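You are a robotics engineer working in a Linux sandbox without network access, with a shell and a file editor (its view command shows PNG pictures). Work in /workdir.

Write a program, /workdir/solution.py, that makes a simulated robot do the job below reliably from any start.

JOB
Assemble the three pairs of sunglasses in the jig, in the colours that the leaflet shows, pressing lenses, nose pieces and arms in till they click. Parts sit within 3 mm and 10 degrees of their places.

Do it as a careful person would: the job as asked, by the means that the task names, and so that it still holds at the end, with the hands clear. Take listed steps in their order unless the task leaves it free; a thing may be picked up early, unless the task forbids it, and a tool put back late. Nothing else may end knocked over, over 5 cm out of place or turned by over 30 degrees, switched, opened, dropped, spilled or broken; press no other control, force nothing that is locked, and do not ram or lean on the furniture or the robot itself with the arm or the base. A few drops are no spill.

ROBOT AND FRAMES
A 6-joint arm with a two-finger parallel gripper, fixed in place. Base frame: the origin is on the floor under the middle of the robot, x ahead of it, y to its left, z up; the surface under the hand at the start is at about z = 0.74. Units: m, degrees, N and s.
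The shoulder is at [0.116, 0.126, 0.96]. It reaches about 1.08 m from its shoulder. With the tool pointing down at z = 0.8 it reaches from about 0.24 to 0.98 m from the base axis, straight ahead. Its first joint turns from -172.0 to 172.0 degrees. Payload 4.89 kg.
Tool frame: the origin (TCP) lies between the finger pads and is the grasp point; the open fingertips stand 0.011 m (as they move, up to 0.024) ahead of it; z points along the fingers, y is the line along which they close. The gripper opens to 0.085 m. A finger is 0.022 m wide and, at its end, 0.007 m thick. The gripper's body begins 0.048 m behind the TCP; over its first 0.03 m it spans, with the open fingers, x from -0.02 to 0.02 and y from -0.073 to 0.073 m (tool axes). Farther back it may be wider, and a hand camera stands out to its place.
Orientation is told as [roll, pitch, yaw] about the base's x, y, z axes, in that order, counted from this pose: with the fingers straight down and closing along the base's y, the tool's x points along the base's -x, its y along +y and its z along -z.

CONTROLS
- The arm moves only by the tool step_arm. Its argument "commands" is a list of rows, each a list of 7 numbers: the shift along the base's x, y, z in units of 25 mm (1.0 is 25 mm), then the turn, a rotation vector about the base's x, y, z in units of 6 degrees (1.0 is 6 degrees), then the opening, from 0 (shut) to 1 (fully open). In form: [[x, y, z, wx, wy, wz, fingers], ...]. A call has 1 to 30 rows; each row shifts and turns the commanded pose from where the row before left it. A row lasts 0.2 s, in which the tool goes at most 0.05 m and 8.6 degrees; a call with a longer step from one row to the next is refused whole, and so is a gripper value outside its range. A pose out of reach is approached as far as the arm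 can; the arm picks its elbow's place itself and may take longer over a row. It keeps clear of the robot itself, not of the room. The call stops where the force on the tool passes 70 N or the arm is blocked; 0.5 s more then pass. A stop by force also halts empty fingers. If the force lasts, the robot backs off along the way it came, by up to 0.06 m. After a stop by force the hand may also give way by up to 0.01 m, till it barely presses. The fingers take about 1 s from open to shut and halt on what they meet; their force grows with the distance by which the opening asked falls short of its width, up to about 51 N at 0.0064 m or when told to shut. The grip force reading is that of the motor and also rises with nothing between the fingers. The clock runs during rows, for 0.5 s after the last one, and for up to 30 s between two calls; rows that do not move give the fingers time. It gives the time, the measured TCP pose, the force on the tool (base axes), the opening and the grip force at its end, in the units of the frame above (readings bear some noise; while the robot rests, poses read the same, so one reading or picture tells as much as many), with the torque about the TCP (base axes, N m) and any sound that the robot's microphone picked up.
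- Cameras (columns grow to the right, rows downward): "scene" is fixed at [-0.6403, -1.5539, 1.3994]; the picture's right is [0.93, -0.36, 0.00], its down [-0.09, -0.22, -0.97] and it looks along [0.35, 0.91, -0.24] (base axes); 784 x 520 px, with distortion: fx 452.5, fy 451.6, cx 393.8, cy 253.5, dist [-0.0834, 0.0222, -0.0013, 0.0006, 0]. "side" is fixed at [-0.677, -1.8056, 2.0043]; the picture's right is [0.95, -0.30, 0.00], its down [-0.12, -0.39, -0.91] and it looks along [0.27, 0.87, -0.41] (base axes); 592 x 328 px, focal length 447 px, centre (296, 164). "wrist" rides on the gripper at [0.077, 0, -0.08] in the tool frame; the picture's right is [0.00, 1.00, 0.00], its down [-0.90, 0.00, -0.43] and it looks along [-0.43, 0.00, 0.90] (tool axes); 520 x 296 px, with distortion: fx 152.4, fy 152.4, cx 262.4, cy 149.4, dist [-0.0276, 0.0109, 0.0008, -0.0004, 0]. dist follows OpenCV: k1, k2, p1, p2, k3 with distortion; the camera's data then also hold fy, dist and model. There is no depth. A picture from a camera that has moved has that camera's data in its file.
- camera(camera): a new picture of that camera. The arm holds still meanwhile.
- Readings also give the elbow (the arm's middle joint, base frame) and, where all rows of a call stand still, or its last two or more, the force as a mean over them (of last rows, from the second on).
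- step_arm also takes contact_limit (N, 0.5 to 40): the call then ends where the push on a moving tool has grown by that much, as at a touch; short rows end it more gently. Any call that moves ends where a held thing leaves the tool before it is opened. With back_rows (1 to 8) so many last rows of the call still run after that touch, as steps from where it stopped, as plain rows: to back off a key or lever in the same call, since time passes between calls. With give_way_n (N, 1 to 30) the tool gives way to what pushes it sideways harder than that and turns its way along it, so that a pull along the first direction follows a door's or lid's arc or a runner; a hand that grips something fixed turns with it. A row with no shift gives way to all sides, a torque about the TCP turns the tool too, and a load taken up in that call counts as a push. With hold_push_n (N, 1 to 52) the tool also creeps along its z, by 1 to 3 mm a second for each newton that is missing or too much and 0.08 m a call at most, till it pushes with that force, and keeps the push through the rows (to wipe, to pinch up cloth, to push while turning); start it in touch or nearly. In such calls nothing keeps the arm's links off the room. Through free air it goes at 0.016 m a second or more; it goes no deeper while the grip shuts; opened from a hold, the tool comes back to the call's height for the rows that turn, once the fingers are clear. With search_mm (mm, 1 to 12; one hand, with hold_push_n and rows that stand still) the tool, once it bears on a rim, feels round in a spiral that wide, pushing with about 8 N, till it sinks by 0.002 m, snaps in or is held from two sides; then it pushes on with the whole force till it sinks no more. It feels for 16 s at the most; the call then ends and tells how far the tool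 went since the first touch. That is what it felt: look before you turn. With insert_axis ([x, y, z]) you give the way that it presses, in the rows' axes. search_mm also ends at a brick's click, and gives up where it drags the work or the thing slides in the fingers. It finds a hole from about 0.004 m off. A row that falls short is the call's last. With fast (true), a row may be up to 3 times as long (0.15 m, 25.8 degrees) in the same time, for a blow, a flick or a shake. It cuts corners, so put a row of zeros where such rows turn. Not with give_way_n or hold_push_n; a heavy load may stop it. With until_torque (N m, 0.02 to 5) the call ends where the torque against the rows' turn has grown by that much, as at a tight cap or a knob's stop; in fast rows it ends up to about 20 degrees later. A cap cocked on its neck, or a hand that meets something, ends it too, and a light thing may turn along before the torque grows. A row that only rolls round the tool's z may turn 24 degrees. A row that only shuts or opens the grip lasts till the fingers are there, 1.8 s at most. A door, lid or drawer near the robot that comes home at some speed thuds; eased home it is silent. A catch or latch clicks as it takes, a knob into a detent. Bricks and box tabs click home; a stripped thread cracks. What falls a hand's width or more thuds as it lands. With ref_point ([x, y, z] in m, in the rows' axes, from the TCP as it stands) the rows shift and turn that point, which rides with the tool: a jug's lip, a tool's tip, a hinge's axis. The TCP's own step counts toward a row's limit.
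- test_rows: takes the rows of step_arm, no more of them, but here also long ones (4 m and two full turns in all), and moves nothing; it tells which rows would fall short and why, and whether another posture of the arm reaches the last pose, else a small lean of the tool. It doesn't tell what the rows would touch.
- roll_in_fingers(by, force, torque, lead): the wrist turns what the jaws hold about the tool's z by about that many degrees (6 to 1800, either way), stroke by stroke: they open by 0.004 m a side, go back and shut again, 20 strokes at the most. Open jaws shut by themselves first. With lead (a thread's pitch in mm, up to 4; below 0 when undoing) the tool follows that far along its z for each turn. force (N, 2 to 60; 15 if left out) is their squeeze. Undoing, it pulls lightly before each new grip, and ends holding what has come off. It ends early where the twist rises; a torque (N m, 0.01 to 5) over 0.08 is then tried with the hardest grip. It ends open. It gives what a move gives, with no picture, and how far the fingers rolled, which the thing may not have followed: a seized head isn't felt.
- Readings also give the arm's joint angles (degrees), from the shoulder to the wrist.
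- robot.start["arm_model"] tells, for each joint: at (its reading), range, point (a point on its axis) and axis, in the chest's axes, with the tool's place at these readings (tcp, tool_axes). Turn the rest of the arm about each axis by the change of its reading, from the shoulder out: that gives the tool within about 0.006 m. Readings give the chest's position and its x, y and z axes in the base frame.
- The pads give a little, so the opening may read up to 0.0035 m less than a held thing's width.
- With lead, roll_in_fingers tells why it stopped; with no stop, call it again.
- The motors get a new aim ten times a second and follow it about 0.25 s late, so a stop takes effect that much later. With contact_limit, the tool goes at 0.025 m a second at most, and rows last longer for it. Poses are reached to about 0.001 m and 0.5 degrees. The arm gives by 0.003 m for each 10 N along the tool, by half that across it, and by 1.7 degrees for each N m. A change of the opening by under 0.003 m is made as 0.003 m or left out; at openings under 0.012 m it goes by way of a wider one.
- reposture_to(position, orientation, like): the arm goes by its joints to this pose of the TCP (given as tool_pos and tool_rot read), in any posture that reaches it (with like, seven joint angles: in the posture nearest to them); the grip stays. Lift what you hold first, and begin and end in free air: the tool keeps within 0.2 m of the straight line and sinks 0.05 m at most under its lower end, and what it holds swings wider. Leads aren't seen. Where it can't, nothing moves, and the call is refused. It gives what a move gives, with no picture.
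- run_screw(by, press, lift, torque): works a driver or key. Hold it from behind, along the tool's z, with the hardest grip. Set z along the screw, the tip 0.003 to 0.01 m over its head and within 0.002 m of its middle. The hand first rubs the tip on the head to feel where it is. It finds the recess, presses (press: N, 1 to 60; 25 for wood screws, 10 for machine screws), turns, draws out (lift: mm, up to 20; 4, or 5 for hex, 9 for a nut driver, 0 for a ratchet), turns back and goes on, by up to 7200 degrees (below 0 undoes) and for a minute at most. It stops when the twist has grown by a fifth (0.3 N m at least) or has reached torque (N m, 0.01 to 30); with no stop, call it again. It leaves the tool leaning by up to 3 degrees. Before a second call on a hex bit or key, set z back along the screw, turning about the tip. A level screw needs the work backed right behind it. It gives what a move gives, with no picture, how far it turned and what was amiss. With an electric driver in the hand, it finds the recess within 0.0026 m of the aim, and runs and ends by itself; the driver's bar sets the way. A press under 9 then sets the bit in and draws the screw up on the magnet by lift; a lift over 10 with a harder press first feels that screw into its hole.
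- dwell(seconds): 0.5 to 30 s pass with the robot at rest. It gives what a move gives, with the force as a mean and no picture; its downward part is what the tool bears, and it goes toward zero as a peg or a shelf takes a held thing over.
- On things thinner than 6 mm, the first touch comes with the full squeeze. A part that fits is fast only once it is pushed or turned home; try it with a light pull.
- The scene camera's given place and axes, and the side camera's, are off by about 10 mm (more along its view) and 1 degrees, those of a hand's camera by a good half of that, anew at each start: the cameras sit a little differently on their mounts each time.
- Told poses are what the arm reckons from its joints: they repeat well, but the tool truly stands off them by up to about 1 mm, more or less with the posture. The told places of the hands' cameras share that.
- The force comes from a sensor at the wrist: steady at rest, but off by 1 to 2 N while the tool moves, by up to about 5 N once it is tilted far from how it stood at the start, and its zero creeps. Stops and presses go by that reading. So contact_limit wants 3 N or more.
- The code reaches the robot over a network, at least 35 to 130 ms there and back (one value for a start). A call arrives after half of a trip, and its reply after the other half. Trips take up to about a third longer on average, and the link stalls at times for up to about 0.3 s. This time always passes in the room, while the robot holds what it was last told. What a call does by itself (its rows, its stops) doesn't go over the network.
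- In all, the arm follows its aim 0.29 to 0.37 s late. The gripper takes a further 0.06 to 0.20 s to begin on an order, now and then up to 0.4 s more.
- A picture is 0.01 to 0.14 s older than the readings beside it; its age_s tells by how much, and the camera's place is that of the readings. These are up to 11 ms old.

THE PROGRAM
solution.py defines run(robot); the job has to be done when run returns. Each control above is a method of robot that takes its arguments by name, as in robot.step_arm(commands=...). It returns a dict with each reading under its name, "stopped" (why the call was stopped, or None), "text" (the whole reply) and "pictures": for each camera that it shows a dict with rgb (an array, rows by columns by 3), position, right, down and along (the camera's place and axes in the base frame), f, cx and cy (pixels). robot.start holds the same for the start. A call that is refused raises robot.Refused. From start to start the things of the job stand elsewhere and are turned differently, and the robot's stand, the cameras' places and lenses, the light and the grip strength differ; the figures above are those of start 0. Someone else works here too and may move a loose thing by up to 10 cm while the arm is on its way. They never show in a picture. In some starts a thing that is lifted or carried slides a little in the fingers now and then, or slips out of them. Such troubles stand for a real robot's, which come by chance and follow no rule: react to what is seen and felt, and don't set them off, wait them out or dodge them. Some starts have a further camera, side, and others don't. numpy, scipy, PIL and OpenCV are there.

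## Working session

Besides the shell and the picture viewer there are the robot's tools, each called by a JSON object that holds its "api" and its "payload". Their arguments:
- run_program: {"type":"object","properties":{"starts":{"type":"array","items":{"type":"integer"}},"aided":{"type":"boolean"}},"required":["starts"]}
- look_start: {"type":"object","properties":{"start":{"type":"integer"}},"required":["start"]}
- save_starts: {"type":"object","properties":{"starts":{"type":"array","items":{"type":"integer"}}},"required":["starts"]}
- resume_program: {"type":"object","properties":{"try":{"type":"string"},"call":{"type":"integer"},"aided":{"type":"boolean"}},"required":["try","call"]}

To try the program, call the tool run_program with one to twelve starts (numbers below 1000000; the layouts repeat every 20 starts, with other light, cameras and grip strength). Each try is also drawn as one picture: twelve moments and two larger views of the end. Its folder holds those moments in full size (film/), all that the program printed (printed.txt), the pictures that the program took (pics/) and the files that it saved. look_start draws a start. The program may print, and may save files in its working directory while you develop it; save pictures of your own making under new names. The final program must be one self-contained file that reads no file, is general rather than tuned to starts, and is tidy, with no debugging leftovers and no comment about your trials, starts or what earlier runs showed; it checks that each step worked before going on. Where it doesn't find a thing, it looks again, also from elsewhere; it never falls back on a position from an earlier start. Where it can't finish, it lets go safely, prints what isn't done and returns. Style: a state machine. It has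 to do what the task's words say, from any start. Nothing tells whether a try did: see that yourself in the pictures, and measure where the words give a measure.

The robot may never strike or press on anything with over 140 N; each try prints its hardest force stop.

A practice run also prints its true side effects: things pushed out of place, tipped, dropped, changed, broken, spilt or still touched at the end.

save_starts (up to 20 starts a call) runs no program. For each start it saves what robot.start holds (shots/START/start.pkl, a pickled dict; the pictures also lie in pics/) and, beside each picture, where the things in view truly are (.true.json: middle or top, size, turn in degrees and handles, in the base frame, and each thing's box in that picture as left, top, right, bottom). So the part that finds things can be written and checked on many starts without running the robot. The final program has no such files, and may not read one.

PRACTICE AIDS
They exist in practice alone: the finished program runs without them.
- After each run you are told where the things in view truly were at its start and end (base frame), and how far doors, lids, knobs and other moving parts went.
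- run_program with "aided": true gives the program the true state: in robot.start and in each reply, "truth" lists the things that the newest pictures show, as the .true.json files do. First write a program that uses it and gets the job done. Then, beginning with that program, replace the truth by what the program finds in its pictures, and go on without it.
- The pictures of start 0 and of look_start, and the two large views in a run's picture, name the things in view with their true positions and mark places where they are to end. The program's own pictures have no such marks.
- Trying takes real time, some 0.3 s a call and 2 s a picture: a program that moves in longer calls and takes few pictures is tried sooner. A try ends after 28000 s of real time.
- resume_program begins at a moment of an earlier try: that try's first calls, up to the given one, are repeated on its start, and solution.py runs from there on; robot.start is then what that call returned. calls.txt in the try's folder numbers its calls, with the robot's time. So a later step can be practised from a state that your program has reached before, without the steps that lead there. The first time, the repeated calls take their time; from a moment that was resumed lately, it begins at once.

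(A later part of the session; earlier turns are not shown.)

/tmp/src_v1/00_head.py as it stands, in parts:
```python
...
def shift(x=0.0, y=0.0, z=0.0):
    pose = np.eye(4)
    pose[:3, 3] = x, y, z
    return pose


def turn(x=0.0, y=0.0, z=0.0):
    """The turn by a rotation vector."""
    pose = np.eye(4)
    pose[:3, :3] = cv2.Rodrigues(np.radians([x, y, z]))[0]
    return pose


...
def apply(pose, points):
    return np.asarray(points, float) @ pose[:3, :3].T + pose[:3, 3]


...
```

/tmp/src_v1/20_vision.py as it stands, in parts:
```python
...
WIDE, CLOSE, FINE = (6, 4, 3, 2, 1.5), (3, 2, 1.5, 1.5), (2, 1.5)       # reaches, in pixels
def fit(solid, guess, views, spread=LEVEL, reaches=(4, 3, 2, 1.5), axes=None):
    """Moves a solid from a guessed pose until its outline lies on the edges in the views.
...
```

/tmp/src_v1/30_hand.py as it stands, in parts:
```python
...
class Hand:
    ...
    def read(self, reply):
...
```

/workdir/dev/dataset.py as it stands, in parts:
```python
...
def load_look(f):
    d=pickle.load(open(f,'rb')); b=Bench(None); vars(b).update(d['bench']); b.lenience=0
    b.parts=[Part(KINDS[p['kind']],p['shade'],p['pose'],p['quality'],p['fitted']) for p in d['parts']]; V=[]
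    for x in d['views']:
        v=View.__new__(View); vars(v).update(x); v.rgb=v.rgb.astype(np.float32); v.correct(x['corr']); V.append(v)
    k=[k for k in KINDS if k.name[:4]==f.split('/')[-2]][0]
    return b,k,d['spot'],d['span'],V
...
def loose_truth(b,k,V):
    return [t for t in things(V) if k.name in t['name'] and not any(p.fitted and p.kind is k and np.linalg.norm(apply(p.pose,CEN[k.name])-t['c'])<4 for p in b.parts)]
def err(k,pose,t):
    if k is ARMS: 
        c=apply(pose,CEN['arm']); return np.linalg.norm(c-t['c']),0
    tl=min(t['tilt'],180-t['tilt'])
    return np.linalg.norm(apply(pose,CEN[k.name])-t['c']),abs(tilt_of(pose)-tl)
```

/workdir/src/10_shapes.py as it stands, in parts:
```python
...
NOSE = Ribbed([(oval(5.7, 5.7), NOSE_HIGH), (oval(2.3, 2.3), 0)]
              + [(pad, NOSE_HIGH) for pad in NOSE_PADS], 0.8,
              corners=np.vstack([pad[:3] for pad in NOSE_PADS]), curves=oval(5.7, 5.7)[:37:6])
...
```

```bash
cd /workdir && cat src/25_fixtures.py src/27_leaflet.py src/30_hand.py; cat dev/mk.sh dev/ed.py
```

```text
# ---------------------------------------------------------------- the jig and the camera's mount

def sight_jig(view, table):
    ahead = shift(view.tool[0, 3] + 80, view.tool[1, 3], table)
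    found = search(PLATE, view, ahead, (280, 280), 4.0, range(-90, 90, 3))
    plates = [fit(PLATE, guess, [view], AFLOAT).pose for guess in leading(found, 4)]
    return best_fit(LOCATORS, [plate @ turn(z=yaw) for plate in plates for yaw in (0, 180)],
                    [view], AFLOAT, FINE)


def sight_fixture(solid, views, jig):
    """The lens board or the rack; they stand in a row with the jig, to its right."""
    found = search(solid, views[-1], jig @ shift(y=-320), (70, 170), 3.0, range(-9, 10, 3))
    return best_fit(solid, leading(found, 4), views)


def sight_leaflet(views, jig):
    """The leaflet leans back on its stand, somewhere behind the jig."""
    found = [seen for x in range(120, 480, 14) for yaw in range(-32, 33, 4)
             for seen in search(LEAFLET, views[-1], jig @ shift(x) @ turn(z=yaw) @ ON_STAND,
                                (0, 240), 6.0, [0])]
    return best_fit(LEAFLET, leading(found, 5), views)


def left_edge(view, jig):
    """The y up to which the hand may go: where the table's colour ends, a wall may begin."""
    strips = [apply(jig, [[x, y, 0] for x in range(-150, 50, 5)]) for y in range(200, 900, 10)]
    colours = unit(np.array([colour_at(strip, [view]) for strip in strips]))
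    alike = np.linalg.norm(colours - np.median(colours[:20], axis=0), axis=1) < 0.07
    return strips[np.flatnonzero(alike).max(initial=20)][:, 1].min() - 10


def calibrate(views, jig):
    """Finds the camera's true place on the hand, and the jig's, whose height has been felt."""
    sightings = []
    for view in views:
        found = [seen for z in (-8, 0, 8)
                 for seen in search(LOCATORS, view, shift(z=z) @ jig, (30, 30), 2.0, [0])]
        sightings.append(best_fit(LOCATORS, leading(found, 2), [view], AFLOAT))
    shown = [(view, seen.pose) for view, seen in zip(views, sightings) if seen.quality > 0.4]
    if len(shown) < len(views) - 1:
        raise Setback("the jig doesn't show clearly")
    values = np.zeros(12)
    for scale in (50, 50, 1, 0.8):
        traces = [Trace(view, LOCATORS.edges_from(view.eye(pose)), pose, 1.5)
                  for view, pose in shown]

        def misses(numbers):
            return np.concatenate([
                trace.misses(moved(jig, numbers[6:]), moved(trace.view.told, numbers[:6]))
                for trace in traces])

        values = robust_solve(misses, np.concatenate([trace.strength for trace in traces]),
                              values, (20, 20, 20, 3, 3, 3) + LEVEL, scale)
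        correction, found = moved(np.eye(4), values[:6]), moved(jig, values[6:])
        if scale <= 1:
            shown = [(view.correct(correction), found) for view in views]
    if fit(LOCATORS, found, views, LEVEL, (1.5,)).quality < 0.5:
        raise Setback("the pictures of the jig don't agree")
    return correction, found
# ---------------------------------------------------------------- reading the leaflet

# The drawing of the finished job: the jig's outline, and the step from one pair to the next.
DRAWN_OUTLINE = np.array([[41.1, 6.4], [14.8, -54.9], [11.6, -54.5], [-51.9, -5.4],
                          [-25.9, 56.2], [-22.3, 56.5]])
DRAWN_JIG = Solid([(DRAWN_OUTLINE, 0.2)], 2.0, floor=-0.2, crisp_top=True)
DRAWING_ON_PAGE, DRAWN_STEP = shift(-82, 25), np.array([21.2, -16.4, 0])
DRAWN_LENS = np.linspace([-17.5, 33.0, 0], [-21.0, 25.5, 0], 12)
DRAWN_ARM = np.linspace([-7.0, 38.1, 0], [12.0, 38.1, 0], 20)
BLANK_PAPER = DRAWN_ARM + [6, 10, 0]


def named_once_each(colours, palette):
    """Shares out a palette's names among as many colours, whatever the light they are seen in."""
    light = np.exp(np.log(np.add(colours, 1e-3)).mean() - np.log(list(palette.values())).mean())
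    (gap, names), (next_gap, _), *_ = sorted(
        (sum(colour_gap(seen / light, palette[name]) for seen, name in zip(colours, order)), order)
        for order in itertools.permutations(palette))
    if next_gap < gap + 0.1:
        raise Setback("the leaflet's colours can't be told apart")
    return names


def read_colours(leaflet, view):
    """The colours of plastic and lenses for each pair, from the near nest to the far one."""
    found = search(DRAWN_JIG, view, leaflet @ DRAWING_ON_PAGE, (50, 50), 1.5, range(-6, 7, 3))
    seen = best_fit(DRAWN_JIG, leading(found, 3), [view], (10, 10, 10, 2, 2, 2), WIDE)
    if seen.quality < 0.5:
        raise Setback("the leaflet's drawing is not to be seen")
    plastics, tints = [], []
    for nest in range(len(NESTS)):
        paper, arm, lens = (colour_at(apply(seen.pose, points + nest * DRAWN_STEP), [view], 50)
                            for points in (BLANK_PAPER, DRAWN_ARM, DRAWN_LENS))
        plastics.append(arm / paper)
        tints.append(lens / paper)
    return list(zip(named_once_each(plastics, PLASTICS), named_once_each(tints, TINTS)))
# ---------------------------------------------------------------- the hand

FULL_OPENING = 85.0
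ROW_SHIFT, ROW_TURN, ROWS_PER_CALL = 25.0, 6.0, 30


class Hand:
    """Moves the gripper and keeps what it last felt and heard."""

    def __init__(self, robot):
        self.robot, self.clicked = robot, False
        self.mount, self.correction = None, np.eye(4)       # of the camera, once calibrated
        self.read(robot.start)
        self.aim, self.asked = self.pose, min(self.opening, FULL_OPENING)
        model = robot.start["arm_model"]
        joints, axes = 1000 * np.array(model["point"]), np.array(model["axis"])
        self.pivot = joints[0] + 1000 * np.array(robot.start["chest position"])
        self.sidestep = (joints[5] - joints[0]) @ axes[1]
        self.span = np.linalg.norm(np.cross(joints[[3, 4]] - joints[[1, 3]], axes[1]), axis=1).sum()
        self.knuckle = abs((joints[6] - joints[5]) @ axes[5])
        self.neck = (1000 * np.array(model["tcp"]) - joints[5]) @ axes[6]

    def read(self, reply):
        roll, pitch, yaw = reply["tool_rot"]
        self.pose = (shift(*1000 * np.array(reply["tool_pos"]))
                     @ turn(z=yaw) @ turn(y=pitch) @ turn(x=roll) @ turn(y=180))
        self.force = np.array(reply["force"], float)
        self.opening, self.squeeze = 1000 * reply["opening"], reply["finger_force"]
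        self.stopped = reply["stopped"]
        self.listen(reply)

    def listen(self, reply):
        """A part is home once it has clicked, unless it has popped off again."""
        for sound in re.findall("snap|click|pop", " ".join(re.findall("heard:.*", reply["text"]))):
            self.clicked = sound != "pop"

    def posture(self, pose):
        """The angles of the first and last joint at a pose, and how far the arm has to stretch."""
        x, y, _ = wrist = apply(pose, [0, 0, -self.neck]) - self.pivot
        heading = np.arctan2(y, x) - np.arcsin(min(1, self.sidestep / np.hypot(x, y)))
        across = np.array([-np.sin(heading), np.cos(heading), 0])
        outward = unit(np.cross(pose[:3, 2], across))
        roll = np.arctan2(outward @ pose[:3, 1], -outward @ pose[:3, 0])
        stretch = np.linalg.norm(np.cross(wrist - self.knuckle * outward, across))
        return np.degrees(heading), np.degrees(roll), stretch

    def wrist_roll(self, pose):
        return self.posture(pose)[1]

    def strain(self, pose):
        """How awkward a pose is for the wrist."""
        return (self.wrist_roll(pose) / 120) ** 2 + tilt_of(pose) / 15

    def reaches(self, pose):
        """Whether the arm can take a pose, with a little to spare."""
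        _, roll, stretch = self.posture(pose)
        return abs(roll) < 171 and 0.25 * self.span < stretch < self.span - 8 and pose[2, 2] < -0.4

    def drawn_in(self, pose):
        """The pose, brought as much nearer as the arm's length calls for."""
        for _ in range(40):
            if self.posture(pose)[2] > self.span - 6:
                pose = shift(*5 * unit(self.pivot[:2] - pose[:2, 3])) @ pose
        return pose

    def path(self, start, goal, stride):
        """Poses along a straight line, turning the way round that the wrist can follow."""
        ends = []
        for pose in (start, goal):
            lean = unit(np.cross([0, 0, -1], pose[:3, 2])) * tilt_of(pose)
            heading, roll, _ = self.posture(pose)
            yaw = heading - roll + wrapped(yaw_of(turn(*-lean) @ pose) - heading + roll)
            ends.append(np.r_[place_of(pose), lean, yaw])
        way, swing = map(np.linalg.norm, np.split(ends[1] - ends[0], [3]))
        return [shift(*step[:3]) @ turn(*step[3:6]) @ downward(0, 0, 0, step[6])
                for step in np.linspace(*ends, int(max(way / stride, swing / 6.5)) + 2)]

    def rows_along(self, poses):
        return [np.r_[(after - before)[:3, 3] / ROW_SHIFT, turn_between(before, after) / ROW_TURN,
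                      self.asked / FULL_OPENING].tolist()
                for before, after in zip(poses, poses[1:])]

    def move(self, goal, stride=40.0, **options):
        """Goes straight to a pose, and tells whether nothing stopped it."""
        rows, start = self.rows_along(self.path(self.aim, goal, stride)), self.aim
        for first in range(0, len(rows), ROWS_PER_CALL):
            self.read(self.robot.step_arm(commands=rows[first:first + ROWS_PER_CALL], **options))
            if self.stopped:
                way = unit((goal - start)[:3, 3])
                on_line = shift(*way * ((self.pose - start)[:3, 3] @ way)) @ start
                self.aim = on_line if "row's line" in self.stopped else self.pose
                return False
        self.aim = goal
        return True

    def glide(self, goal, stride=40.0):
        """A move through free air, after which the aim is known to lie close to the reading."""
        if not self.move(goal, stride):
            raise Setback(f"a move was stopped: {self.stopped}")
        place = place_of(self.pose) + (self.aim - self.pose)[:3, 3].clip(-0.8, 0.8)
        lag = turn_between(self.pose, self.aim).clip(-0.4, 0.4)
        self.aim = placed(turn(*lag) @ self.pose, place)

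    def lift(self, height):
        self.glide(shift(z=height) @ self.aim, 15.0)

    def back_off(self, height):
        """Rises off something that the hand has pressed on or run into."""
        goal = shift(z=height) @ self.aim
        if not self.move(goal, 8.0):
            self.move(goal, 8.0)

    def feel(self, way, limit=3.5):
        """Moves gently by a vector, and tells whether it touched something."""
        return not self.move(shift(*way) @ self.aim, max(1.0, np.linalg.norm(way) / 25),
                             contact_limit=limit)

    def feel_round(self):
        """Feels for the hole on whose edge the held part stands, and lets the part sink in."""
        self.read(self.robot.step_arm(commands=self.rows_along(6 * [self.aim]), hold_push_n=9,
                                      search_mm=4, insert_axis=[0, 0, -1]))
        self.aim = self.pose

    def wipe(self, way):
        """Moves by a level vector while bearing lightly on what is under the fingertips."""
        self.move(shift(*way) @ self.aim, 2.5, hold_push_n=5)
        self.aim = self.pose

    def push(self, force, depth, twists=()):
        """Pushes down, up to a force or depth, and twists, until it clicks; then eases off."""
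        start, rest, zero = self.pose, self.aim, self.force
        for _ in range(40):
            load, sunk = self.force - zero, start[2, 3] - self.pose[2, 3]
            if self.clicked or load[2] > force or sunk > depth:
                break
            relief = (0.6 * (start - self.pose)[:2, 3] + 0.15 * load[:2]).clip(-1, 1)
            if not self.move(shift(*relief, -min(2.0, force / 6)) @ self.aim):
                break
        for twisted in [self.aim @ turn(z=angle) for angle in twists]:
            if not self.clicked and not self.stopped:
                self.move(twisted)
        self.move(at_height(rest, self.pose[2, 3]))

    def holds(self, width):
        return self.squeeze > 8 and -3.0 < self.opening - width < 2.5

    def grip(self, opening):
        self.asked = float(np.clip(opening, 0, FULL_OPENING))
        self.move(self.aim)

    def view(self):
        reply = self.robot.camera(camera="wrist")
        self.listen(reply)
        return View(reply["pictures"]["wrist"], self.pose, self.opening, self.correction)
#!/bin/bash
# mk.sh [extra files]: builds solution.py from src plus extras
cd /workdir
python - "$@" <<'P'
import glob,sys
parts=[open(f).read().strip('\n') for f in sorted(glob.glob('src/*.py'))+sys.argv[1:]]
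open('solution.py','w').write('\n\n\n'.join(parts)+'\n')
P
python -c "import solution" && wc -l solution.py
def sub(f,a,b,n=1):
    f=_f(f); s=open(f).read(); assert a in s,(f,a); open(f,'w').write(s.replace(a,b) if n==0 else s.replace(a,b,n))
def between(f,a,b,new):
    f=_f(f); s=open(f).read(); i=s.index(a); j=s.index(b,i+1) if b else len(s); open(f,'w').write(s[:i]+new+s[j:])
def _f(f):
    import glob
    return glob.glob(f'/workdir/src/{f:02d}_*.py')[0] if isinstance(f,int) else f
```

```bash
cd /workdir && cat dev/t2.py; echo ------; cat dev/t3.py; echo ------; cat dev/ev.py; echo -----; cat dev/dataset.py; echo -----; cat dev/evshow.py; echo ----; cat dev/dbg.py
```

```text
from dataset import *
def surface(S,step=0.6):
    lo,hi=S.points.min(0)-1,S.points.max(0)+1
    grid=np.stack(np.meshgrid(*[np.arange(a,b,step) for a,b in zip(lo,hi)],indexing='ij'),-1)
    inside=S.contains(grid)
    n=-np.stack(np.gradient(ndimage.gaussian_filter(inside*1.0,0.8)),-1)
    skin=ndimage.binary_dilation(inside)&~inside
    return grid[skin],unit(n[skin])
SK,NR=surface(NOSE); print(len(SK))
def shading(view,pose,grey,dbg=None):
    rays=unit(view.eye(pose)-SK); facing=(rays*NR).sum(1); k=np.flatnonzero(facing>0); k=k[~NOSE.blocks(SK[k],rays[k])]
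    px=view.project(apply(pose,SK[k])); light=np.maximum(NR[k]@pose[2,:3],0); w=facing[k]
    probe=np.unique(np.round(px),axis=0)
    K=np.exp(-cdist(probe,px,'sqeuclidean')/(2*0.9**2))*w
    cover=K.sum(1); ok=(cover>0.75*np.percentile(cover,80))&view.shows(probe)
    if ok.sum()<10: return np.full(4,np.nan)
    lit=(K@light/cover)[ok]; seen=view.colours(probe[ok])/grey
    lum=seen.mean(1)
    out=[]
    for amb in (0.2,0.35,0.5,0.65,0.8):
        e=np.log(seen+0.1)-np.log((amb+(1-amb)*lit)*lum.mean()/(amb+(1-amb)*lit).mean()+0.1)[:,None]; e-=np.median(e)
        out.append((np.abs(e.mean(1)).mean(),e.std(1).mean(),amb,np.corrcoef(lit,lum)[0,1]))
    return np.array(min(out))
if __name__=='__main__':
  R=pickle.load(open('/tmp/ev.pk','rb')); rows=[]
  for r in R:
    b,k,spot,span,V=load_look(r[0]); name=r[0].split('/')[-1].replace('start','').rsplit('_',2)[0]
    for o in r[3]:
        if o[3] and (o[0]=='T' or o[3]>0.5):
            t=time.time(); s=np.nanmean([shading(v,o[5],b.grey) for v in V],0)
            rows.append((('P' if o[0]=='P' else 'B' if o[4][0]>2.8 or o[4][1]>10 else 'T' if o[2][2]<748 else 'J'),name,round(tilt_of(o[5])),o[3],s))
  print(time.time()-t)
  for c in 'TJBP':
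    X=[r for r in rows if r[0]==c]; print(c,len(X)); print(np.percentile([[r[3],*r[4]] for r in X],[0,10,50,90,100],axis=0).T.round(3).tolist())
  for r in rows:
    if r[0] in 'J' and r[2]>10 or r[0]=='B' or r[0]=='P' and r[3]>0.56: print(r[0],r[1],r[2],round(r[3],2),r[4].round(3).tolist())
------
from t2 import *
def corr(view,pose,fs,sig=0.9,cov=0.75):
    rays=unit(view.eye(pose)-SK); facing=(rays*NR).sum(1); k=np.flatnonzero(facing>0); k=k[~NOSE.blocks(SK[k],rays[k])]
    px=view.project(apply(pose,SK[k])); up=NR[k]@pose[2,:3]; w=facing[k]
    probe=np.unique(np.round(px),axis=0)
    K=np.exp(-cdist(probe,px,'sqeuclidean')/(2*sig**2))*w
    cover=K.sum(1); ok=(cover>cov*np.percentile(cover,80))&view.shows(probe)
    lum=view.colours(probe[ok]).mean(1)
    return [np.corrcoef((K@f(up,w)/cover)[ok],lum)[0,1] for f in fs]
fs=[lambda u,w:u.clip(0),lambda u,w:u,lambda u,w:u.clip(0)**.5,lambda u,w:u.clip(0)+.3*w,lambda u,w:u.clip(0)+.7*w,lambda u,w:(u.clip(0)+.15)**.45,lambda u,w:(u.clip(0)+.15*w+.05)**.45,lambda u,w:u.clip(0,.7),lambda u,w:u.clip(0,.55)]
R=pickle.load(open('/tmp/ev.pk','rb')); A=[]
for r in R:
    for o in r[3]:
        if o[0]=='T' and o[3] and o[4][0]<2.8 and o[4][1]<10:
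            b,k,spot,span,V=load_look(r[0]); A.append([tilt_of(o[5]),*np.mean([corr(v,o[5],fs) for v in V],0)])
A=np.array(A); print(A[A[:,0]<10].mean(0)); print(A[A[:,0]>10][np.argsort(A[A[:,0]>10,0])])
------
# ev.py list [pattern] : scores true parts and phantoms
from dataset import *
import multiprocessing as mp, os
cv2.setNumThreads(1)
def one(f):
    b,k,spot,span,V=load_look(f); t0=time.process_time()
    b.parts=[p for p in b.parts if p.fitted or p.kind is not k or is_standing(p.pose)]
    A=loose_truth(b,k,V); T=[t for t in A if np.linalg.norm(t['c'][:2]-spot[:2])<span*0.9]
    P=b.parts_in(V,k,spot,span,0.35); out=[]; near=25 if k is ARMS else 7
    for t in T:
        c=[p for p in P if err(k,p.pose,t)[0]<near]
        p=c[0] if c else None
        out.append(('T',t['tilt'],t['c'],p and p.quality,p and err(k,p.pose,t),p and p.pose,p and p.shade,t['name']))
    for p in P:
        if all(err(k,p.pose,t)[0]>=near for t in things(V) if k.name in t['name']): out.append(('P',round(tilt_of(p.pose)),p.middle(),p.quality,None,p.pose,p.shade,p.colour()))
    return f,len(V),span,out,time.process_time()-t0
if __name__=='__main__':
    L=open(f'set/{sys.argv[1]}.txt').read().split('\n')
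    if len(sys.argv)>2: L=[f for f in L if re.search(sys.argv[2],f)]
    R=mp.Pool(2).map(one,L,1); pickle.dump(R,open('/tmp/ev.pk','wb'))
    for name,sel in (('close',lambda r:r[2]<50),('far',lambda r:r[2]>50)):
        X=[(r[0].split('/')[-1].replace('start','').rsplit('_',2)[0],o) for r in R if sel(r) for o in r[3]]
        tq=sorted((round(o[3] or 0,2),n,o[1]) for n,o in X if o[0]=='T'); pq=sorted(((round(o[3],2),n,o[1]) for n,o in X if o[0]=='P'),reverse=True)
        fm=lambda l:' '.join(f'{q:.2f}:{n}:t{t}' for q,n,t in l)
        print(name,'true',len(tq),'median',tq and tq[len(tq)//2][0],'|',fm(tq[:14])); print(name,'phantom',len(pq),'|',fm(pq[:10]))
        print(name,'thr miss/phantom',' '.join(f'{th:.2f}:{sum(q<th for q,_,_ in tq)}/{sum(q>=th for q,_,_ in pq)}' for th in np.arange(0.36,0.73,0.04)))
        if name=='close': print('  bad pose',' '.join(f'{n}:t{o[1]}:d{o[4][0]:.1f}:{o[4][1]:.0f}' for n,o in X if o[0]=='T' and o[4] and (o[4][0]>2.8 or o[4][1]>10)))
    print('cpu',np.mean([r[4] for r in R]).round(1),np.max([r[4] for r in R]).round(1))
-----
from load import *
CEN={'nose piece':[0,-7,4.5],'frame':[0,0,6.5],'arm':[8.4,68.3,0],'lens':[0,0,0]}
def load_look(f):
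    d=pickle.load(open(f,'rb')); b=Bench(None); vars(b).update(d['bench']); b.lenience=0
    b.parts=[Part(KINDS[p['kind']],p['shade'],p['pose'],p['quality'],p['fitted']) for p in d['parts']]; V=[]
    for x in d['views']:
        v=View.__new__(View); vars(v).update(x); v.rgb=v.rgb.astype(np.float32); v.correct(x['corr']); V.append(v)
    k=[k for k in KINDS if k.name[:4]==f.split('/')[-2]][0]
    return b,k,d['spot'],d['span'],V
def files(kind,pat='*'): return sorted(glob.glob(f'/workdir/set/{kind}/{pat}.pk'))
def loose_truth(b,k,V):
    return [t for t in things(V) if k.name in t['name'] and not any(p.fitted and p.kind is k and np.linalg.norm(apply(p.pose,CEN[k.name])-t['c'])<4 for p in b.parts)]
def err(k,pose,t):
    if k is ARMS: 
        c=apply(pose,CEN['arm']); return np.linalg.norm(c-t['c']),0
    tl=min(t['tilt'],180-t['tilt'])
    return np.linalg.norm(apply(pose,CEN[k.name])-t['c']),abs(tilt_of(pose)-tl)
-----
# evshow.py T|P names... : overlays of results in /tmp/ev.pk
from dataset import *
R=pickle.load(open('/tmp/ev.pk','rb')); ims=[]
for name in sys.argv[1:]:
    w,name=name[0],name[1:]
    r=[r for r in R if r[0].split('/')[-1].replace('start','').startswith(name)][0]; b,k,spot,span,V=load_look(r[0])
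    o=sorted([o for o in r[3] if o[0]==w and o[3]],key=lambda o:o[3])[0 if w=='T' else -1]; print(w,name,round(o[3],2),o[1],o[4] and np.round(o[4],1),desc(o[5]),o[6])
    row=[overlay(v,[(k.solid,o[5])],size=215,half=22 if k is NOSES else None) for v in V]; cv2.putText(row[0],w+name,(2,12),0,0.4,(0,255,255),1)
    ims+=row+[row[0]*0]*(3-len(row))
mont(ims,6,'v/a.png',1)
----


# ======== development hooks
import pickle as _pk, time as _time
np.set_printoptions(precision=1, suppress=True, linewidth=170)
_LOG = None
_SHOTS = []
def log(*a):
    global _LOG
    if _LOG is None: _LOG = open('log.txt', 'w')
    print(*a, file=_LOG, flush=True)
def desc(T): return f"{T[:3,3]} y{yaw_of(T):.1f} t{tilt_of(T):.1f}"
def _view(self, tag=''):
    import sys
    r = self.robot.camera(camera="wrist"); pic = r["pictures"]["wrist"]; self.listen(r); 'heard' in r['text'] and log('   !! camera', re.findall("heard:.*", r["text"]))
    tag = tag or '/'.join(sys._getframe(k).f_code.co_name for k in (3, 2, 1))
    self.truth = r.get('truth')
    with open(f'shots{len(_SHOTS) // 50:02d}.pk', 'ab') as f:
        _pk.dump(dict(tag=tag, pic=pic, p=self.pose[:3, 3] / 1000, R=self.pose[:3, :3], opening=self.opening / 1000, truth=self.truth, corr=self.correction), f)
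    _SHOTS.append(tag)
    v = View(pic, self.pose, self.opening, self.correction); v.n = len(_SHOTS) - 1
    return v
Hand.view = _view
import sys as _sys
_A = [None]
def _tr(pose, name):
    T = [t for t in (getattr(_A[0].hand, 'truth', None) or []) if name in t['name']]
    if not T: return ''
    c = apply(pose, {'nose': [0, -7, 4.5], 'frame': [0, 0, 6.5], 'arm': [8.4, 68.3, 0]}.get(name, [0, 0, 0]))
    t = min(T, key=lambda t: np.linalg.norm(np.array(t['centre']) * 1000 - c))
    return f"| true-est {np.array(t['centre']) * 1000 - c} y{t['yaw']} t{t['tilt']}"
_NAMES = {id(FRAME): 'frame', id(LENS): 'lens', id(NOSE): 'nose', id(ARM): 'arm', id(LOCATORS): 'loc'}
_fit = fit
def fit(solid, guess, views, *a, **k):
    s = _fit(solid, guess, views, *a, **k); who = _sys._getframe(1).f_code.co_name
    if who in ('pick', 'sight_held', 'align', 'press', 'check', '<genexpr>', 'review', 'sight_frame'):
        n = _NAMES.get(id(solid), 'arm'); U = inverse(UPRIGHT) if n == 'arm' else np.eye(4)
        log(f"   fit {who} {n} #{views[-1].n} q{s.quality:.2f} {desc(s.pose @ U)} d{(s.pose - guess)[:3, 3]} r{turn_between(guess, s.pose)}", _tr(s.pose, n))
    return s
def _wrap(cls, name, after):
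    f = getattr(cls, name)
    def g(self, *a, **k):
        r = f(self, *a, **k); after(self, r, *a); return r
    setattr(cls, name, g)
def _miss():
    A = _A[0]
    if not A.task or A.seat is None: return ''
    goal = A.frame_pose() @ A.seat
    return f"miss {((A.hand.pose @ (A.held if A.held is not None else shift(z=23.9))) - goal)[:3, 3]}"
_wrap(Hand, 'feel', lambda h, r, *a: log('   feel', r, desc(h.pose), h.force, _miss()))
_wrap(Hand, 'push', lambda h, r, *a: log('   push', a, r, desc(h.pose), 'peak', h.peak, _miss(), setattr(h, 'peak', np.zeros(3)) or ''))
_wrap(Hand, 'grip', lambda h, r, *a: h.squeeze > 3 and log(f'   grip {h.asked:.1f} -> {h.opening:.1f} {h.squeeze}N', desc(h.pose), h.force))
def _read(h, r, reply):
    h.t = reply['t']; h.calls = getattr(h, 'calls', -1) + 1
    if h.force[2] > getattr(h, 'peak', -np.ones(3) * 99)[2]: h.peak = h.force
    for l in reply['text'].split('\n'):
        if l.startswith('heard') or (l.startswith('stopped') and "row's line" not in l): log('   !!', l[:90], desc(h.pose), h.force, h.opening)
_wrap(Hand, 'read', _read)
_wrap(Bench, 'look_for', lambda b, r, kind, spot, span, *a: log(f'   look #{len(_SHOTS) - 1}', kind.name, spot, span, *[f"\n      {p.colour()} {p.shade * 10} q{p.quality:.2f} {desc(p.pose)} {_tr(p.pose, kind.name.split()[0])}" for p in r]))
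class _Count:
    def __init__(self, robot): self.r, self.n = robot, 0
    def __getattr__(self, k):
        a = getattr(self.r, k)
        if k not in ('step_arm', 'camera', 'test_rows', 'dwell'): return a
        def g(**kw):
            self.n += 1; return a(**kw)
        return g
RESUME, MAXFAIL, MAXT = None, 20, 3500
def _dump(A, state):
    b, h = A.bench, A.hand
    ix = lambda l, x: None if x is None or x not in l else l.index(x)
    d = dict(call=A.robot.n, state=state.__name__,
             bench={k: v for k, v in vars(b).items() if k not in ('hand', 'parts')},
             hand={k: getattr(h, k) for k in ('aim', 'asked', 'mount', 'correction', 'clicked')},
             parts=[dict(vars(p), kind=KINDS.index(p.kind)) for p in b.parts], tasks=[dict(vars(t), kind=KINDS.index(t.kind), fitted=None) for t in A.tasks],
             frames={k: ix(b.parts, p) for k, p in A.frames.items()}, part=ix(b.parts, A.part), task=ix(A.tasks, A.task), grip=A.grip and vars(A.grip),
             own={k: v for k, v in vars(A).items() if v is None or isinstance(v, (np.ndarray, int, float, bool, np.generic))})
    with open('states.pk', 'ab') as f: _pk.dump(d, f)
def _restore(A, run, call):
    with open(f'/workdir/runs/{run}/states.pk', 'rb') as f:
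        d = _pk.load(f)
        while d['call'] != call: d = _pk.load(f)
    vars(A).update(d['own']); vars(A.bench).update(d['bench']); vars(A.hand).update(d['hand'])
    P = A.bench.parts = [_part(p) for p in d['parts']]
    A.tasks = [Task(**dict(t, kind=KINDS[t['kind']], fitted=_fitted(t, P, A.bench))) for t in d['tasks']]
    A.frames = {k: P[i] for k, i in d['frames'].items()}
    A.part = None if d['part'] is None else P[d['part']]; A.task = None if d['task'] is None else A.tasks[d['task']]
    A.grip = d['grip'] and Grip(**d['grip']); A.robot.n = call
    return getattr(A, d['state'])
def _begin(self):
    _A[0] = self
    self.robot = self.hand.robot = _Count(self.robot)
    return _restore(self, *RESUME) if RESUME else self.survey
def _run(self, state=None, until=None):
    state = state or _begin(self)
    while state:
        if self.hand.t > MAXT: break
        if until and state.__name__ in until: return state
        t0 = _time.process_time(); log(f"[{self.hand.t:.0f}s c{self.robot.n}] {state.__name__} {self.task or ''}"); _dump(self, state)
        try:
            was = state; state = state()
            if was == self.plan and state == self.pick: g = self.grip; log('   grip', desc(g.tool), g.width, g.opening, round(g.cost, 1), g.direct, g.grounded, 'take', desc(self.part.pose @ g.tool))
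            if was == self.review: g = self.frame_pose() @ self.seat; log('   lies', f'#{len(_SHOTS) - 1}', (self.part.pose - g)[:2, 3], round(wrapped(yaw_of(self.part.pose) - yaw_of(g)), 1), _tr(self.part.pose, self.part.kind.name.split()[0]))
            if was == self.take_stock: log('   edge', self.bench.left_edge - self.bench.jig[1, 3], desc(self.bench.leaflet), desc(self.bench.board), desc(self.bench.jig))
        except (Setback, self.robot.Refused) as trouble:
            print(f"{self.hand.t:.0f}s {state.__name__} {self.task or 'getting ready'}: {str(trouble)[:70]}"); log('   SETBACK', trouble)
            self.failed, state = state, self.finish if state == self.recover else self.recover
            _A.append(1)
            if len(_A) > MAXFAIL: break
        if _time.process_time() - t0 > 8: log('   cpu', round(_time.process_time() - t0))
    _pk.dump(dict(jig=self.bench.jig, leaflet=self.bench.leaflet, board=self.bench.board, rack=self.bench.rack, corr=self.hand.correction, grey=self.bench.grey), open('bench.pk', 'wb'))
    self.hand.view('end')
Assembly.run = _run
def _part(p):
    p = dict(p, kind=KINDS[p['kind']])
    if 'colour' in p: p['shade'] = np.array(p['kind'].palette.get(p.pop('colour'), (1, 1, 1)))
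    p.pop('sure', 0)
    return Part(**p)
def _fitted(t, P, b):
    return min((p for p in P if p.kind is KINDS[t['kind']]), key=lambda p: apart(p.pose, b.jig @ NESTS[t['nest']] @ t['seat'])) if t['done'] else None
```

```bash
cd /workdir && ls -la /tmp/ev.pk; wc -l set/nose.txt; ls set/*| wc -l; cat dev/load.py; cat dev/pickset.py; cat dev/build_set.py; OMP_NUM_THREADS=1 PYTHONPATH=$PYTHONPATH:dev python dev/t2.py 2>&1 | tail -70
```

```text
-rw-r--r-- 1 agent agent 105885 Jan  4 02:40 /tmp/ev.pk
233 set/nose.txt
1829
import glob,pickle,sys,time
import numpy as np
np.set_printoptions(precision=2,suppress=True,linewidth=170)
for _f in sorted(glob.glob('/workdir/src/*.py')): exec(compile(open(_f).read(),_f,'exec'))
from mont import mont
def tool_of(s):
    T=np.eye(4);T[:3,:3]=s['R'];T[:3,3]=s['p']*1000;return T
def views_of(run,corr=np.eye(4),tag=None):
    return [View(s['pic'],tool_of(s),s['opening']*1000,corr) for s in pickle.load(open(f'/workdir/runs/{run}/shots.pkl','rb')) if tag is None or s['tag']==tag]
def desc(T): return f"{T[:3,3]} yaw {yaw_of(T):.1f} tilt {tilt_of(T):.1f}"
def overlay(view,items,size=300,half=None):
    uv=[view.project(apply(p,s.edges_from(apply(inverse(p),view.pose[:3,3]))[0])) for s,p in items]
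    a=np.vstack(uv); c=(a.min(0)+a.max(0))/2; half=half or np.ptp(a,axis=0).max()/2+8; k=size/2/half
    rgb=view.rgb*(0.6+0.4*view.free[...,None])+(1-view.free[...,None])*np.array([0,0,40])
    im=cv2.warpAffine(rgb[...,::-1].clip(0,255).astype(np.uint8),np.array([[k,0,size/2-k*c[0]],[0,k,size/2-k*c[1]]]),(size,size),flags=cv2.INTER_CUBIC)
    for u,col in zip(uv,itertools.cycle([(255,0,255),(0,255,255),(255,255,0)])):
        for q in np.round((u-c)*k+size/2).astype(int):
            if 0<=q[0]<size and 0<=q[1]<size: im[q[1],q[0]]=col
    return im
def shots(run):
    run=glob.glob(f'/workdir/runs/{run}')[0]; out=[]
    for name in sorted(glob.glob(run+'/shots*.pk')):
        with open(name,'rb') as f:
            while True:
                try: out.append(pickle.load(f))
                except EOFError: break
    return out
def vs(run,corr=None,tag=None):
    out=[]
    for n,s in enumerate(shots(run)):
        if tag is None or s['tag']==tag:
            v=View(s['pic'],tool_of(s),s['opening']*1000,s['corr'] if corr is None else corr); v.truth=s['truth']; v.tag=s['tag'].replace('/_view',''); v.n=n; out.append(v)
    return out
def bgr(v,txt=None):
    im=v.rgb[...,::-1].clip(0,255).astype(np.uint8).copy(); cv2.putText(im,txt or f"{v.n} {v.tag}",(3,12),0,0.4,(255,0,255),1); return im
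def R(s): return f'01[123]_start{s}'
def things(V):
    T={}
    for v in V:
        for t in v.truth or []: T[t['name'],tuple(t['centre'])]=dict(t,c=np.array(t['centre'])*1000)
    return list(T.values())
def states(run):
    out=[]
    with open(glob.glob(f'/workdir/runs/{run}')[0]+'/states.pk','rb') as f:
        while True:
            try: out.append(pickle.load(f))
            except EOFError: return out
class FakeRobot:
    class Refused(Exception): pass
    def __init__(s,n): s.start=pickle.load(open(f'/workdir/shots/{n%20}/start.pkl','rb'))
    def test_rows(s,**k): return dict(text='')
def machine(run,call):
    d=[d for d in states(run) if d['call']==call][-1]
    A=Assembly(FakeRobot(int(run.split('start')[1])))
    vars(A).update(d['own']); vars(A.bench).update(d['bench']); vars(A.hand).update(d['hand'])
    P = A.bench.parts = [_part(p) for p in d['parts']]
    A.tasks = [Task(**dict(t, kind=KINDS[t['kind']], fitted=_fitted(t, P, A.bench))) for t in d['tasks']]
    A.frames = {k: P[i] for k, i in d['frames'].items()}
    A.part = None if d['part'] is None else P[d['part']]; A.task = None if d['task'] is None else A.tasks[d['task']]
    A.grip = d['grip'] and Grip(**d['grip']); return A
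def _part(p):
    p = dict(p, kind=KINDS[p['kind']])
    if 'colour' in p: p['shade'] = np.array(p['kind'].palette.get(p.pop('colour'), (1, 1, 1)))
    p.pop('sure', 0)
    return Part(**p)
def _fitted(t, P, b):
    return min((p for p in P if p.kind is KINDS[t['kind']]), key=lambda p: apart(p.pose, b.jig @ NESTS[t['nest']] @ t['seat'])) if t['done'] else None
from dataset import *
import random
random.seed(0)
hard,plain,none=[],[],[]
for f in files('nose'):
    b,k,spot,span,V=load_look(f)
    T=[t for t in loose_truth(b,k,V) if np.linalg.norm(t['c'][:2]-spot[:2])<span*0.9]
    (none if not T else hard if any(t['c'][2]>748 for t in T) else plain).append(f)
print(len(hard),len(plain),len(none),sum('_24.pk' in f for f in none))
far=[f for f in none if '_130' in f]
L=hard+random.sample(plain,50)+[f for f in none if '_24.pk' in f]+random.sample(far,30)
open('set/nose.txt','w').write('\n'.join(L)); print(len(L))
# stores looks (bench + views) of all logged runs: /tmp/set/<kind>/<run>_<n>.pk
from looks import *
import os
for run in sys.argv[1:]:
  for r in sorted(glob.glob('/workdir/runs/'+run)):
    r=r.split('/')[-1]; done=set(); n=0
    if not glob.glob(f'/workdir/runs/{r}/shots00.pk'): continue
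    for b,k,spot,span,views in looks(r):
        if views[-1].truth is None: continue
        T=[t for t in things(views) if k.name in t['name'] and np.linalg.norm(t['c'][:2]-spot[:2])<span+15]
        key=(k.name,len(views),span,tuple(sorted(tuple(t['centre']) for t in T)),round(yaw_of(views[-1].tool)/20),tuple(np.round(spot[:2]/30)))
        if key in done: continue
        done.add(key); os.makedirs(f'/workdir/set/{k.name[:4]}',exist_ok=True); n+=1
        pickle.dump(dict(run=r,n=views[-1].n,spot=spot,span=span,bench={a:v for a,v in vars(b).items() if a not in('hand','parts')},
            parts=[dict(vars(p),kind=KINDS.index(p.kind)) for p in b.parts],
            views=[dict(vars(v),rgb=v.rgb.astype(np.uint8),free=None,corr=inverse(v.told)@v.pose) for v in views]),open(f'/workdir/set/{k.name[:4]}/{r}_{views[-1].n:03d}_{len(views)}_{span}.pk','wb'))
    print(r,n,end='; ')
3612
0.01816844940185547
T 23
[[0.666, 0.699, 0.814, 0.875, 0.901], [0.072, 0.084, 0.099, 0.14, 0.197], [0.011, 0.014, 0.017, 0.024, 0.025], [0.2, 0.25, 0.3, 0.4, 0.4], [0.79, 0.81, 0.866, 0.904, 0.927]]
J 38
[[0.541, 0.59, 0.698, 0.818, 0.834], [0.067, 0.09, 0.111, 0.18, 0.23], [0.009, 0.011, 0.014, 0.025, 0.036], [0.2, 0.25, 0.35, 0.5, 0.6], [0.04, 0.572, 0.811, 0.876, 0.907]]
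B 12
[[0.434, 0.492, 0.567, 0.689, 0.72], [0.077, 0.151, 0.196, 0.348, 0.369], [0.012, 0.013, 0.02, 0.052, 0.071], [0.35, 0.355, 0.65, 0.8, 0.8], [-0.263, -0.234, -0.026, 0.689, 0.719]]
P 53
[[0.501, 0.504, 0.537, 0.602, 0.859], [0.073, 0.093, 0.212, 0.327, 0.414], [0.015, 0.032, 0.048, 0.064, 0.17], [0.25, 0.36, 0.65, 0.8, 0.8], [-0.437, -0.329, 0.048, 0.316, 0.917]]
B 030_13_238 87 0.43 [0.218, 0.029, 0.8, -0.148]
P 030_13_238 77 0.57 [0.17, 0.108, 0.75, -0.146]
B 036_21_162 0 0.65 [0.185, 0.018, 0.4, 0.582]
B 036_21_165 0 0.69 [0.184, 0.013, 0.35, 0.701]
B 036_21_174 90 0.57 [0.369, 0.019, 0.45, 0.011]
J 036_23_155 12 0.54 [0.086, 0.018, 0.3, 0.887]
B 040_41_155 0 0.72 [0.151, 0.015, 0.35, 0.719]
J 040_41_158 32 0.65 [0.168, 0.011, 0.5, 0.405]
J 040_41_161 30 0.63 [0.163, 0.016, 0.6, 0.254]
J 040_41_164 89 0.72 [0.111, 0.012, 0.3, 0.666]
J 040_41_167 90 0.69 [0.107, 0.014, 0.35, 0.588]
J 040_42_145 90 0.8 [0.115, 0.011, 0.3, 0.742]
J 040_42_148 86 0.71 [0.095, 0.009, 0.3, 0.715]
J 040_42_151 18 0.78 [0.186, 0.013, 0.2, 0.816]
J 040_42_154 19 0.8 [0.172, 0.011, 0.25, 0.811]
B 040_43_144 63 0.62 [0.277, 0.012, 0.8, -0.24]
J 040_43_150 89 0.62 [0.091, 0.014, 0.4, 0.566]
J 040_43_153 81 0.61 [0.067, 0.011, 0.5, 0.654]
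J 040_46_151 16 0.65 [0.23, 0.025, 0.4, 0.574]
J 040_46_154 17 0.66 [0.201, 0.019, 0.4, 0.64]
B 040_46_163 90 0.64 [0.356, 0.024, 0.6, -0.02]
J 040_46_166 34 0.67 [0.189, 0.015, 0.6, 0.04]
B 040_47_183 60 0.49 [0.077, 0.017, 0.5, 0.46]
B 040_47_186 86 0.53 [0.153, 0.038, 0.75, -0.032]
B 040_47_192 7 0.56 [0.184, 0.02, 0.7, -0.07]
B 040_47_195 90 0.49 [0.207, 0.071, 0.75, -0.185]
B 040_47_198 88 0.51 [0.222, 0.054, 0.8, -0.263]
P 033_15_296 0 0.86 [0.093, 0.018, 0.3, 0.891]
P 033_15_302 0 0.85 [0.122, 0.015, 0.3, 0.881]
P 033_15_311 0 0.81 [0.098, 0.019, 0.25, 0.917]
P 036_21_042 90 0.58 [0.319, 0.048, 0.35, 0.224]
P 036_21_057 90 0.61 [0.281, 0.045, 0.55, 0.107]
P 036_39_047 85 0.56 [0.333, 0.054, 0.5, 0.216]
P 036_39_059 90 0.57 [0.299, 0.044, 0.45, 0.365]
P 037_33_046 90 0.58 [0.327, 0.061, 0.6, 0.049]
P 039_110_045 90 0.59 [0.337, 0.051, 0.4, 0.292]
P 039_110_070 63 0.6 [0.073, 0.062, 0.8, -0.241]
P 039_110_153 62 0.58 [0.095, 0.064, 0.8, -0.133]
P 039_110_175 64 0.62 [0.084, 0.061, 0.8, -0.336]
P 039_110_211 89 0.58 [0.117, 0.056, 0.8, -0.216]
P 040_115_146 59 0.6 [0.333, 0.041, 0.25, 0.282]
```

```bash
cd /workdir && PYTHONPATH=$PYTHONPATH:dev python dev/evshow.py T040_41_158 T040_46_166 T040_43_144 T040_46_163 T040_47_186 T040_47_192 T040_47_195 T036_21_174 T036_21_162 T040_41_155
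```

```text
T 040_41_158 0.65 30 [0.9 2.2] [846.77 -65.29 758.76] yaw -108.0 tilt 32.2 [0.52 0.53 0.51]
T 040_46_166 0.67 33 [0.5 1. ] [ 706.8  -109.65  766.29] yaw -82.9 tilt 34.0 [0.29 0.27 0.25]
T 040_43_144 0.62 180 [ 3. 63.] [728.84 -76.68 755.76] yaw -77.8 tilt 63.0 [0.61 0.62 0.61]
T 040_46_163 0.64 33 [ 3.1 56.9] [ 706.48 -104.9   760.72] yaw -85.7 tilt 89.9 [0.27 0.27 0.24]
T 040_47_186 0.53 70 [ 2.7 15.8] [641.23 -18.83 760.12] yaw 78.1 tilt 85.8 [0.57 0.54 0.55]
T 040_47_192 0.56 1 [5.9 5.7] [740.55 -15.16 761.61] yaw -100.0 tilt 6.7 [0.58 0.56 0.57]
T 040_47_195 0.49 28 [ 3.1 61.8] [582.81  -3.6  760.77] yaw -106.4 tilt 89.8 [0.35 0.34 0.34]
T 036_21_174 0.57 0 [ 3.5 89.9] [680.31 -64.63 761.18] yaw -93.4 tilt 89.9 [0.58 0.59 0.59]
T 036_21_162 0.65 18 [ 2.2 17.8] [667.22 -69.05 755.05] yaw -69.1 tilt 0.2 [0.52 0.52 0.54]
T 040_41_155 0.72 19 [ 1.4 18.9] [717.05 -50.15 750.42] yaw 171.5 tilt 0.1 [0.45 0.46 0.45]
```

View /workdir/v/a.png

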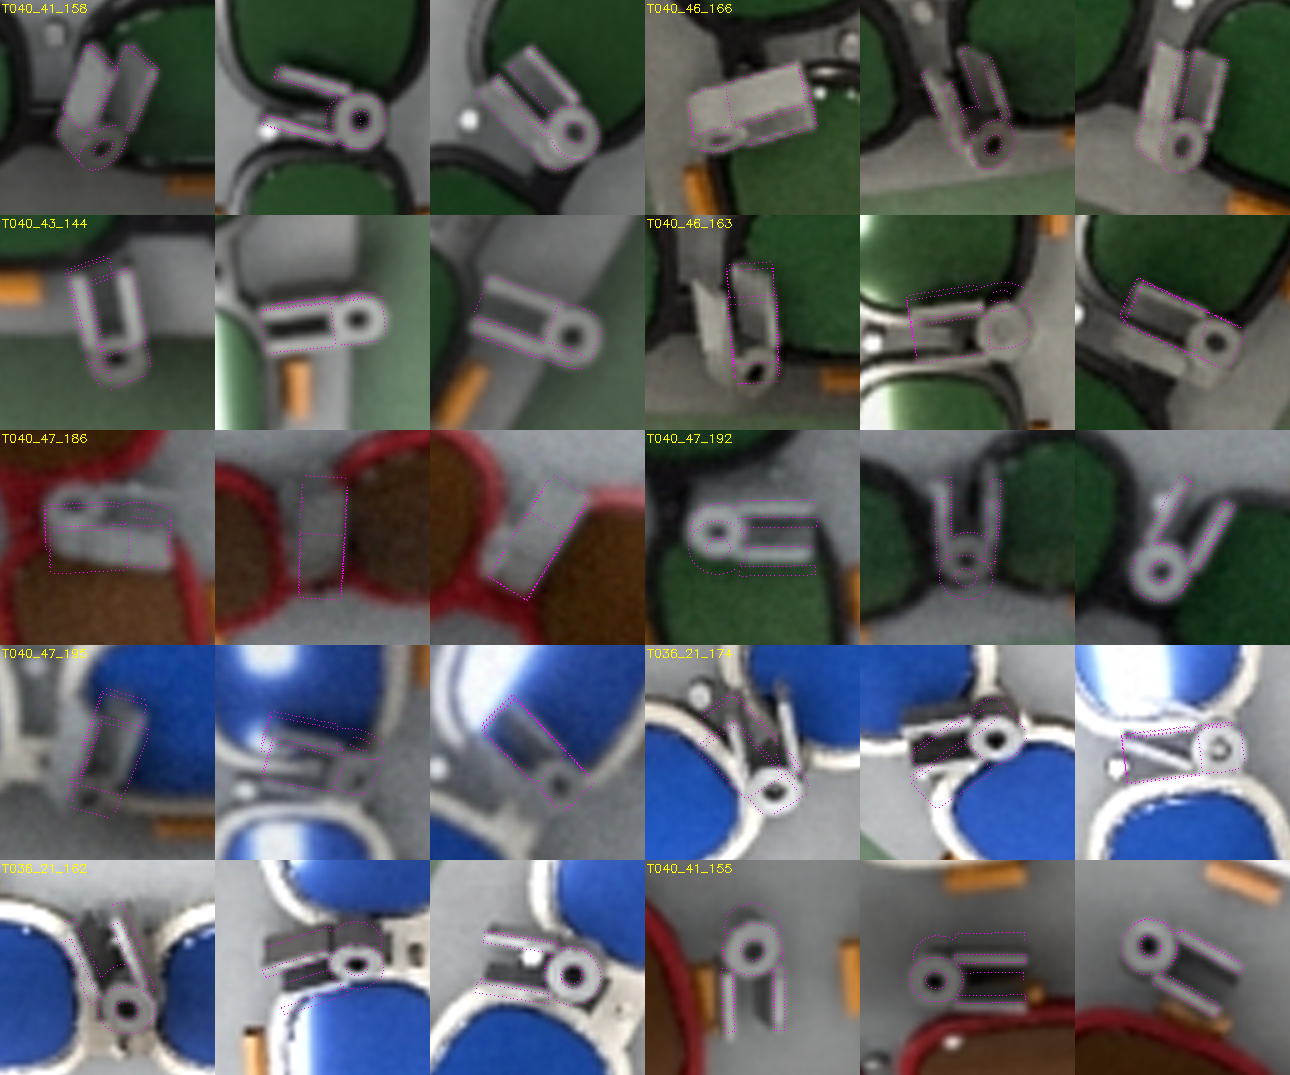

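```bash
cd /workdir && cat > dev/label.py <<'E'
# labels true nose poses in close looks by brute force near the truth
from dataset import *
import multiprocessing as mp
cv2.setNumThreads(1)
def one(f):
    b,k,spot,span,V=load_look(f); out=[]
    for t in loose_truth(b,k,V):
        if np.linalg.norm(t['c'][:2]-spot[:2])>span*0.9: continue
        tl=min(t['tilt'],180-t['tilt'])
        G=[shift(*t['c'])@turn(z=t['yaw']+dy)@turn(*apply(turn(z=d),[tl,0,0]))@shift(0,7,-4.5) for dy in ((0,180) if tl<25 else range(0,360,30)) for d in (range(0,360,30) if tl>3 else [0])]
        S=[fit(NOSE,g,V,(1,1,1,2,2,6),CLOSE) for g in G]
        S=[s for s in S if err(k,s.pose,t)[0]<2 and err(k,s.pose,t)[1]<5]
        if S: s=max(S,key=lambda s:s.quality); out.append((t,s.pose,s.quality))
        else: out.append((t,None,0))
    return f,out
if __name__=='__main__':
    L=[f for f in open('set/nose.txt').read().split('\n') if '_24.pk' in f]
    R=dict(mp.Pool(2).map(one,L,1)); pickle.dump(R,open('set/nose_labels.pk','wb'))
    print(' '.join(f"{f.split('/')[-1].replace('start','').rsplit('_',2)[0]}:t{t['tilt']}:{q:.2f}" for f,o in R.items() for t,p,q in o if t['c'][2]>748))
E
export OMP_NUM_THREADS=1 OPENBLAS_NUM_THREADS=1 PYTHONPATH=$PYTHONPATH:dev; time python dev/label.py
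```

```text
030_13_238:t0:0.64 030_13_298:t0:0.66 030_13_301:t0:0.66 033_16_308:t0:0.84 033_16_311:t0:0.82 033_17_524:t2:0.86 036_21_162:t18:0.79 036_21_165:t18:0.76 036_21_174:t0:0.82 036_23_141:t5:0.63 036_23_152:t5:0.68 036_23_155:t5:0.64 036_38_130:t1:0.79 036_38_139:t1:0.82 037_27_153:t0:0.86 037_27_156:t0:0.84 037_31_164:t4:0.64 040_115_134:t5:0.73 040_115_137:t5:0.82 040_115_140:t0:0.79 040_115_143:t0:0.81 040_41_152:t19:0.74 040_41_155:t19:0.76 040_41_158:t30:0.74 040_41_161:t30:0.73 040_41_164:t90:0.75 040_41_167:t90:0.70 040_42_139:t0:0.75 040_42_142:t0:0.82 040_42_145:t87:0.81 040_42_148:t87:0.79 040_42_151:t21:0.78 040_42_154:t21:0.81 040_43_144:t180:0.68 040_43_147:t180:0.63 040_43_150:t87:0.69 040_43_153:t87:0.65 040_43_156:t0:0.64 040_43_159:t0:0.66 040_46_151:t160:0.70 040_46_154:t160:0.66 040_46_157:t1:0.81 040_46_160:t1:0.81 040_46_163:t33:0.78 040_46_166:t33:0.76 040_47_183:t70:0.44 040_47_186:t70:0.51 040_47_189:t1:0.66 040_47_192:t1:0.66 040_47_195:t28:0.58 040_47_198:t28:0.55
real	0m41.618s
user	1m21.768s
sys	0m0.165s
```

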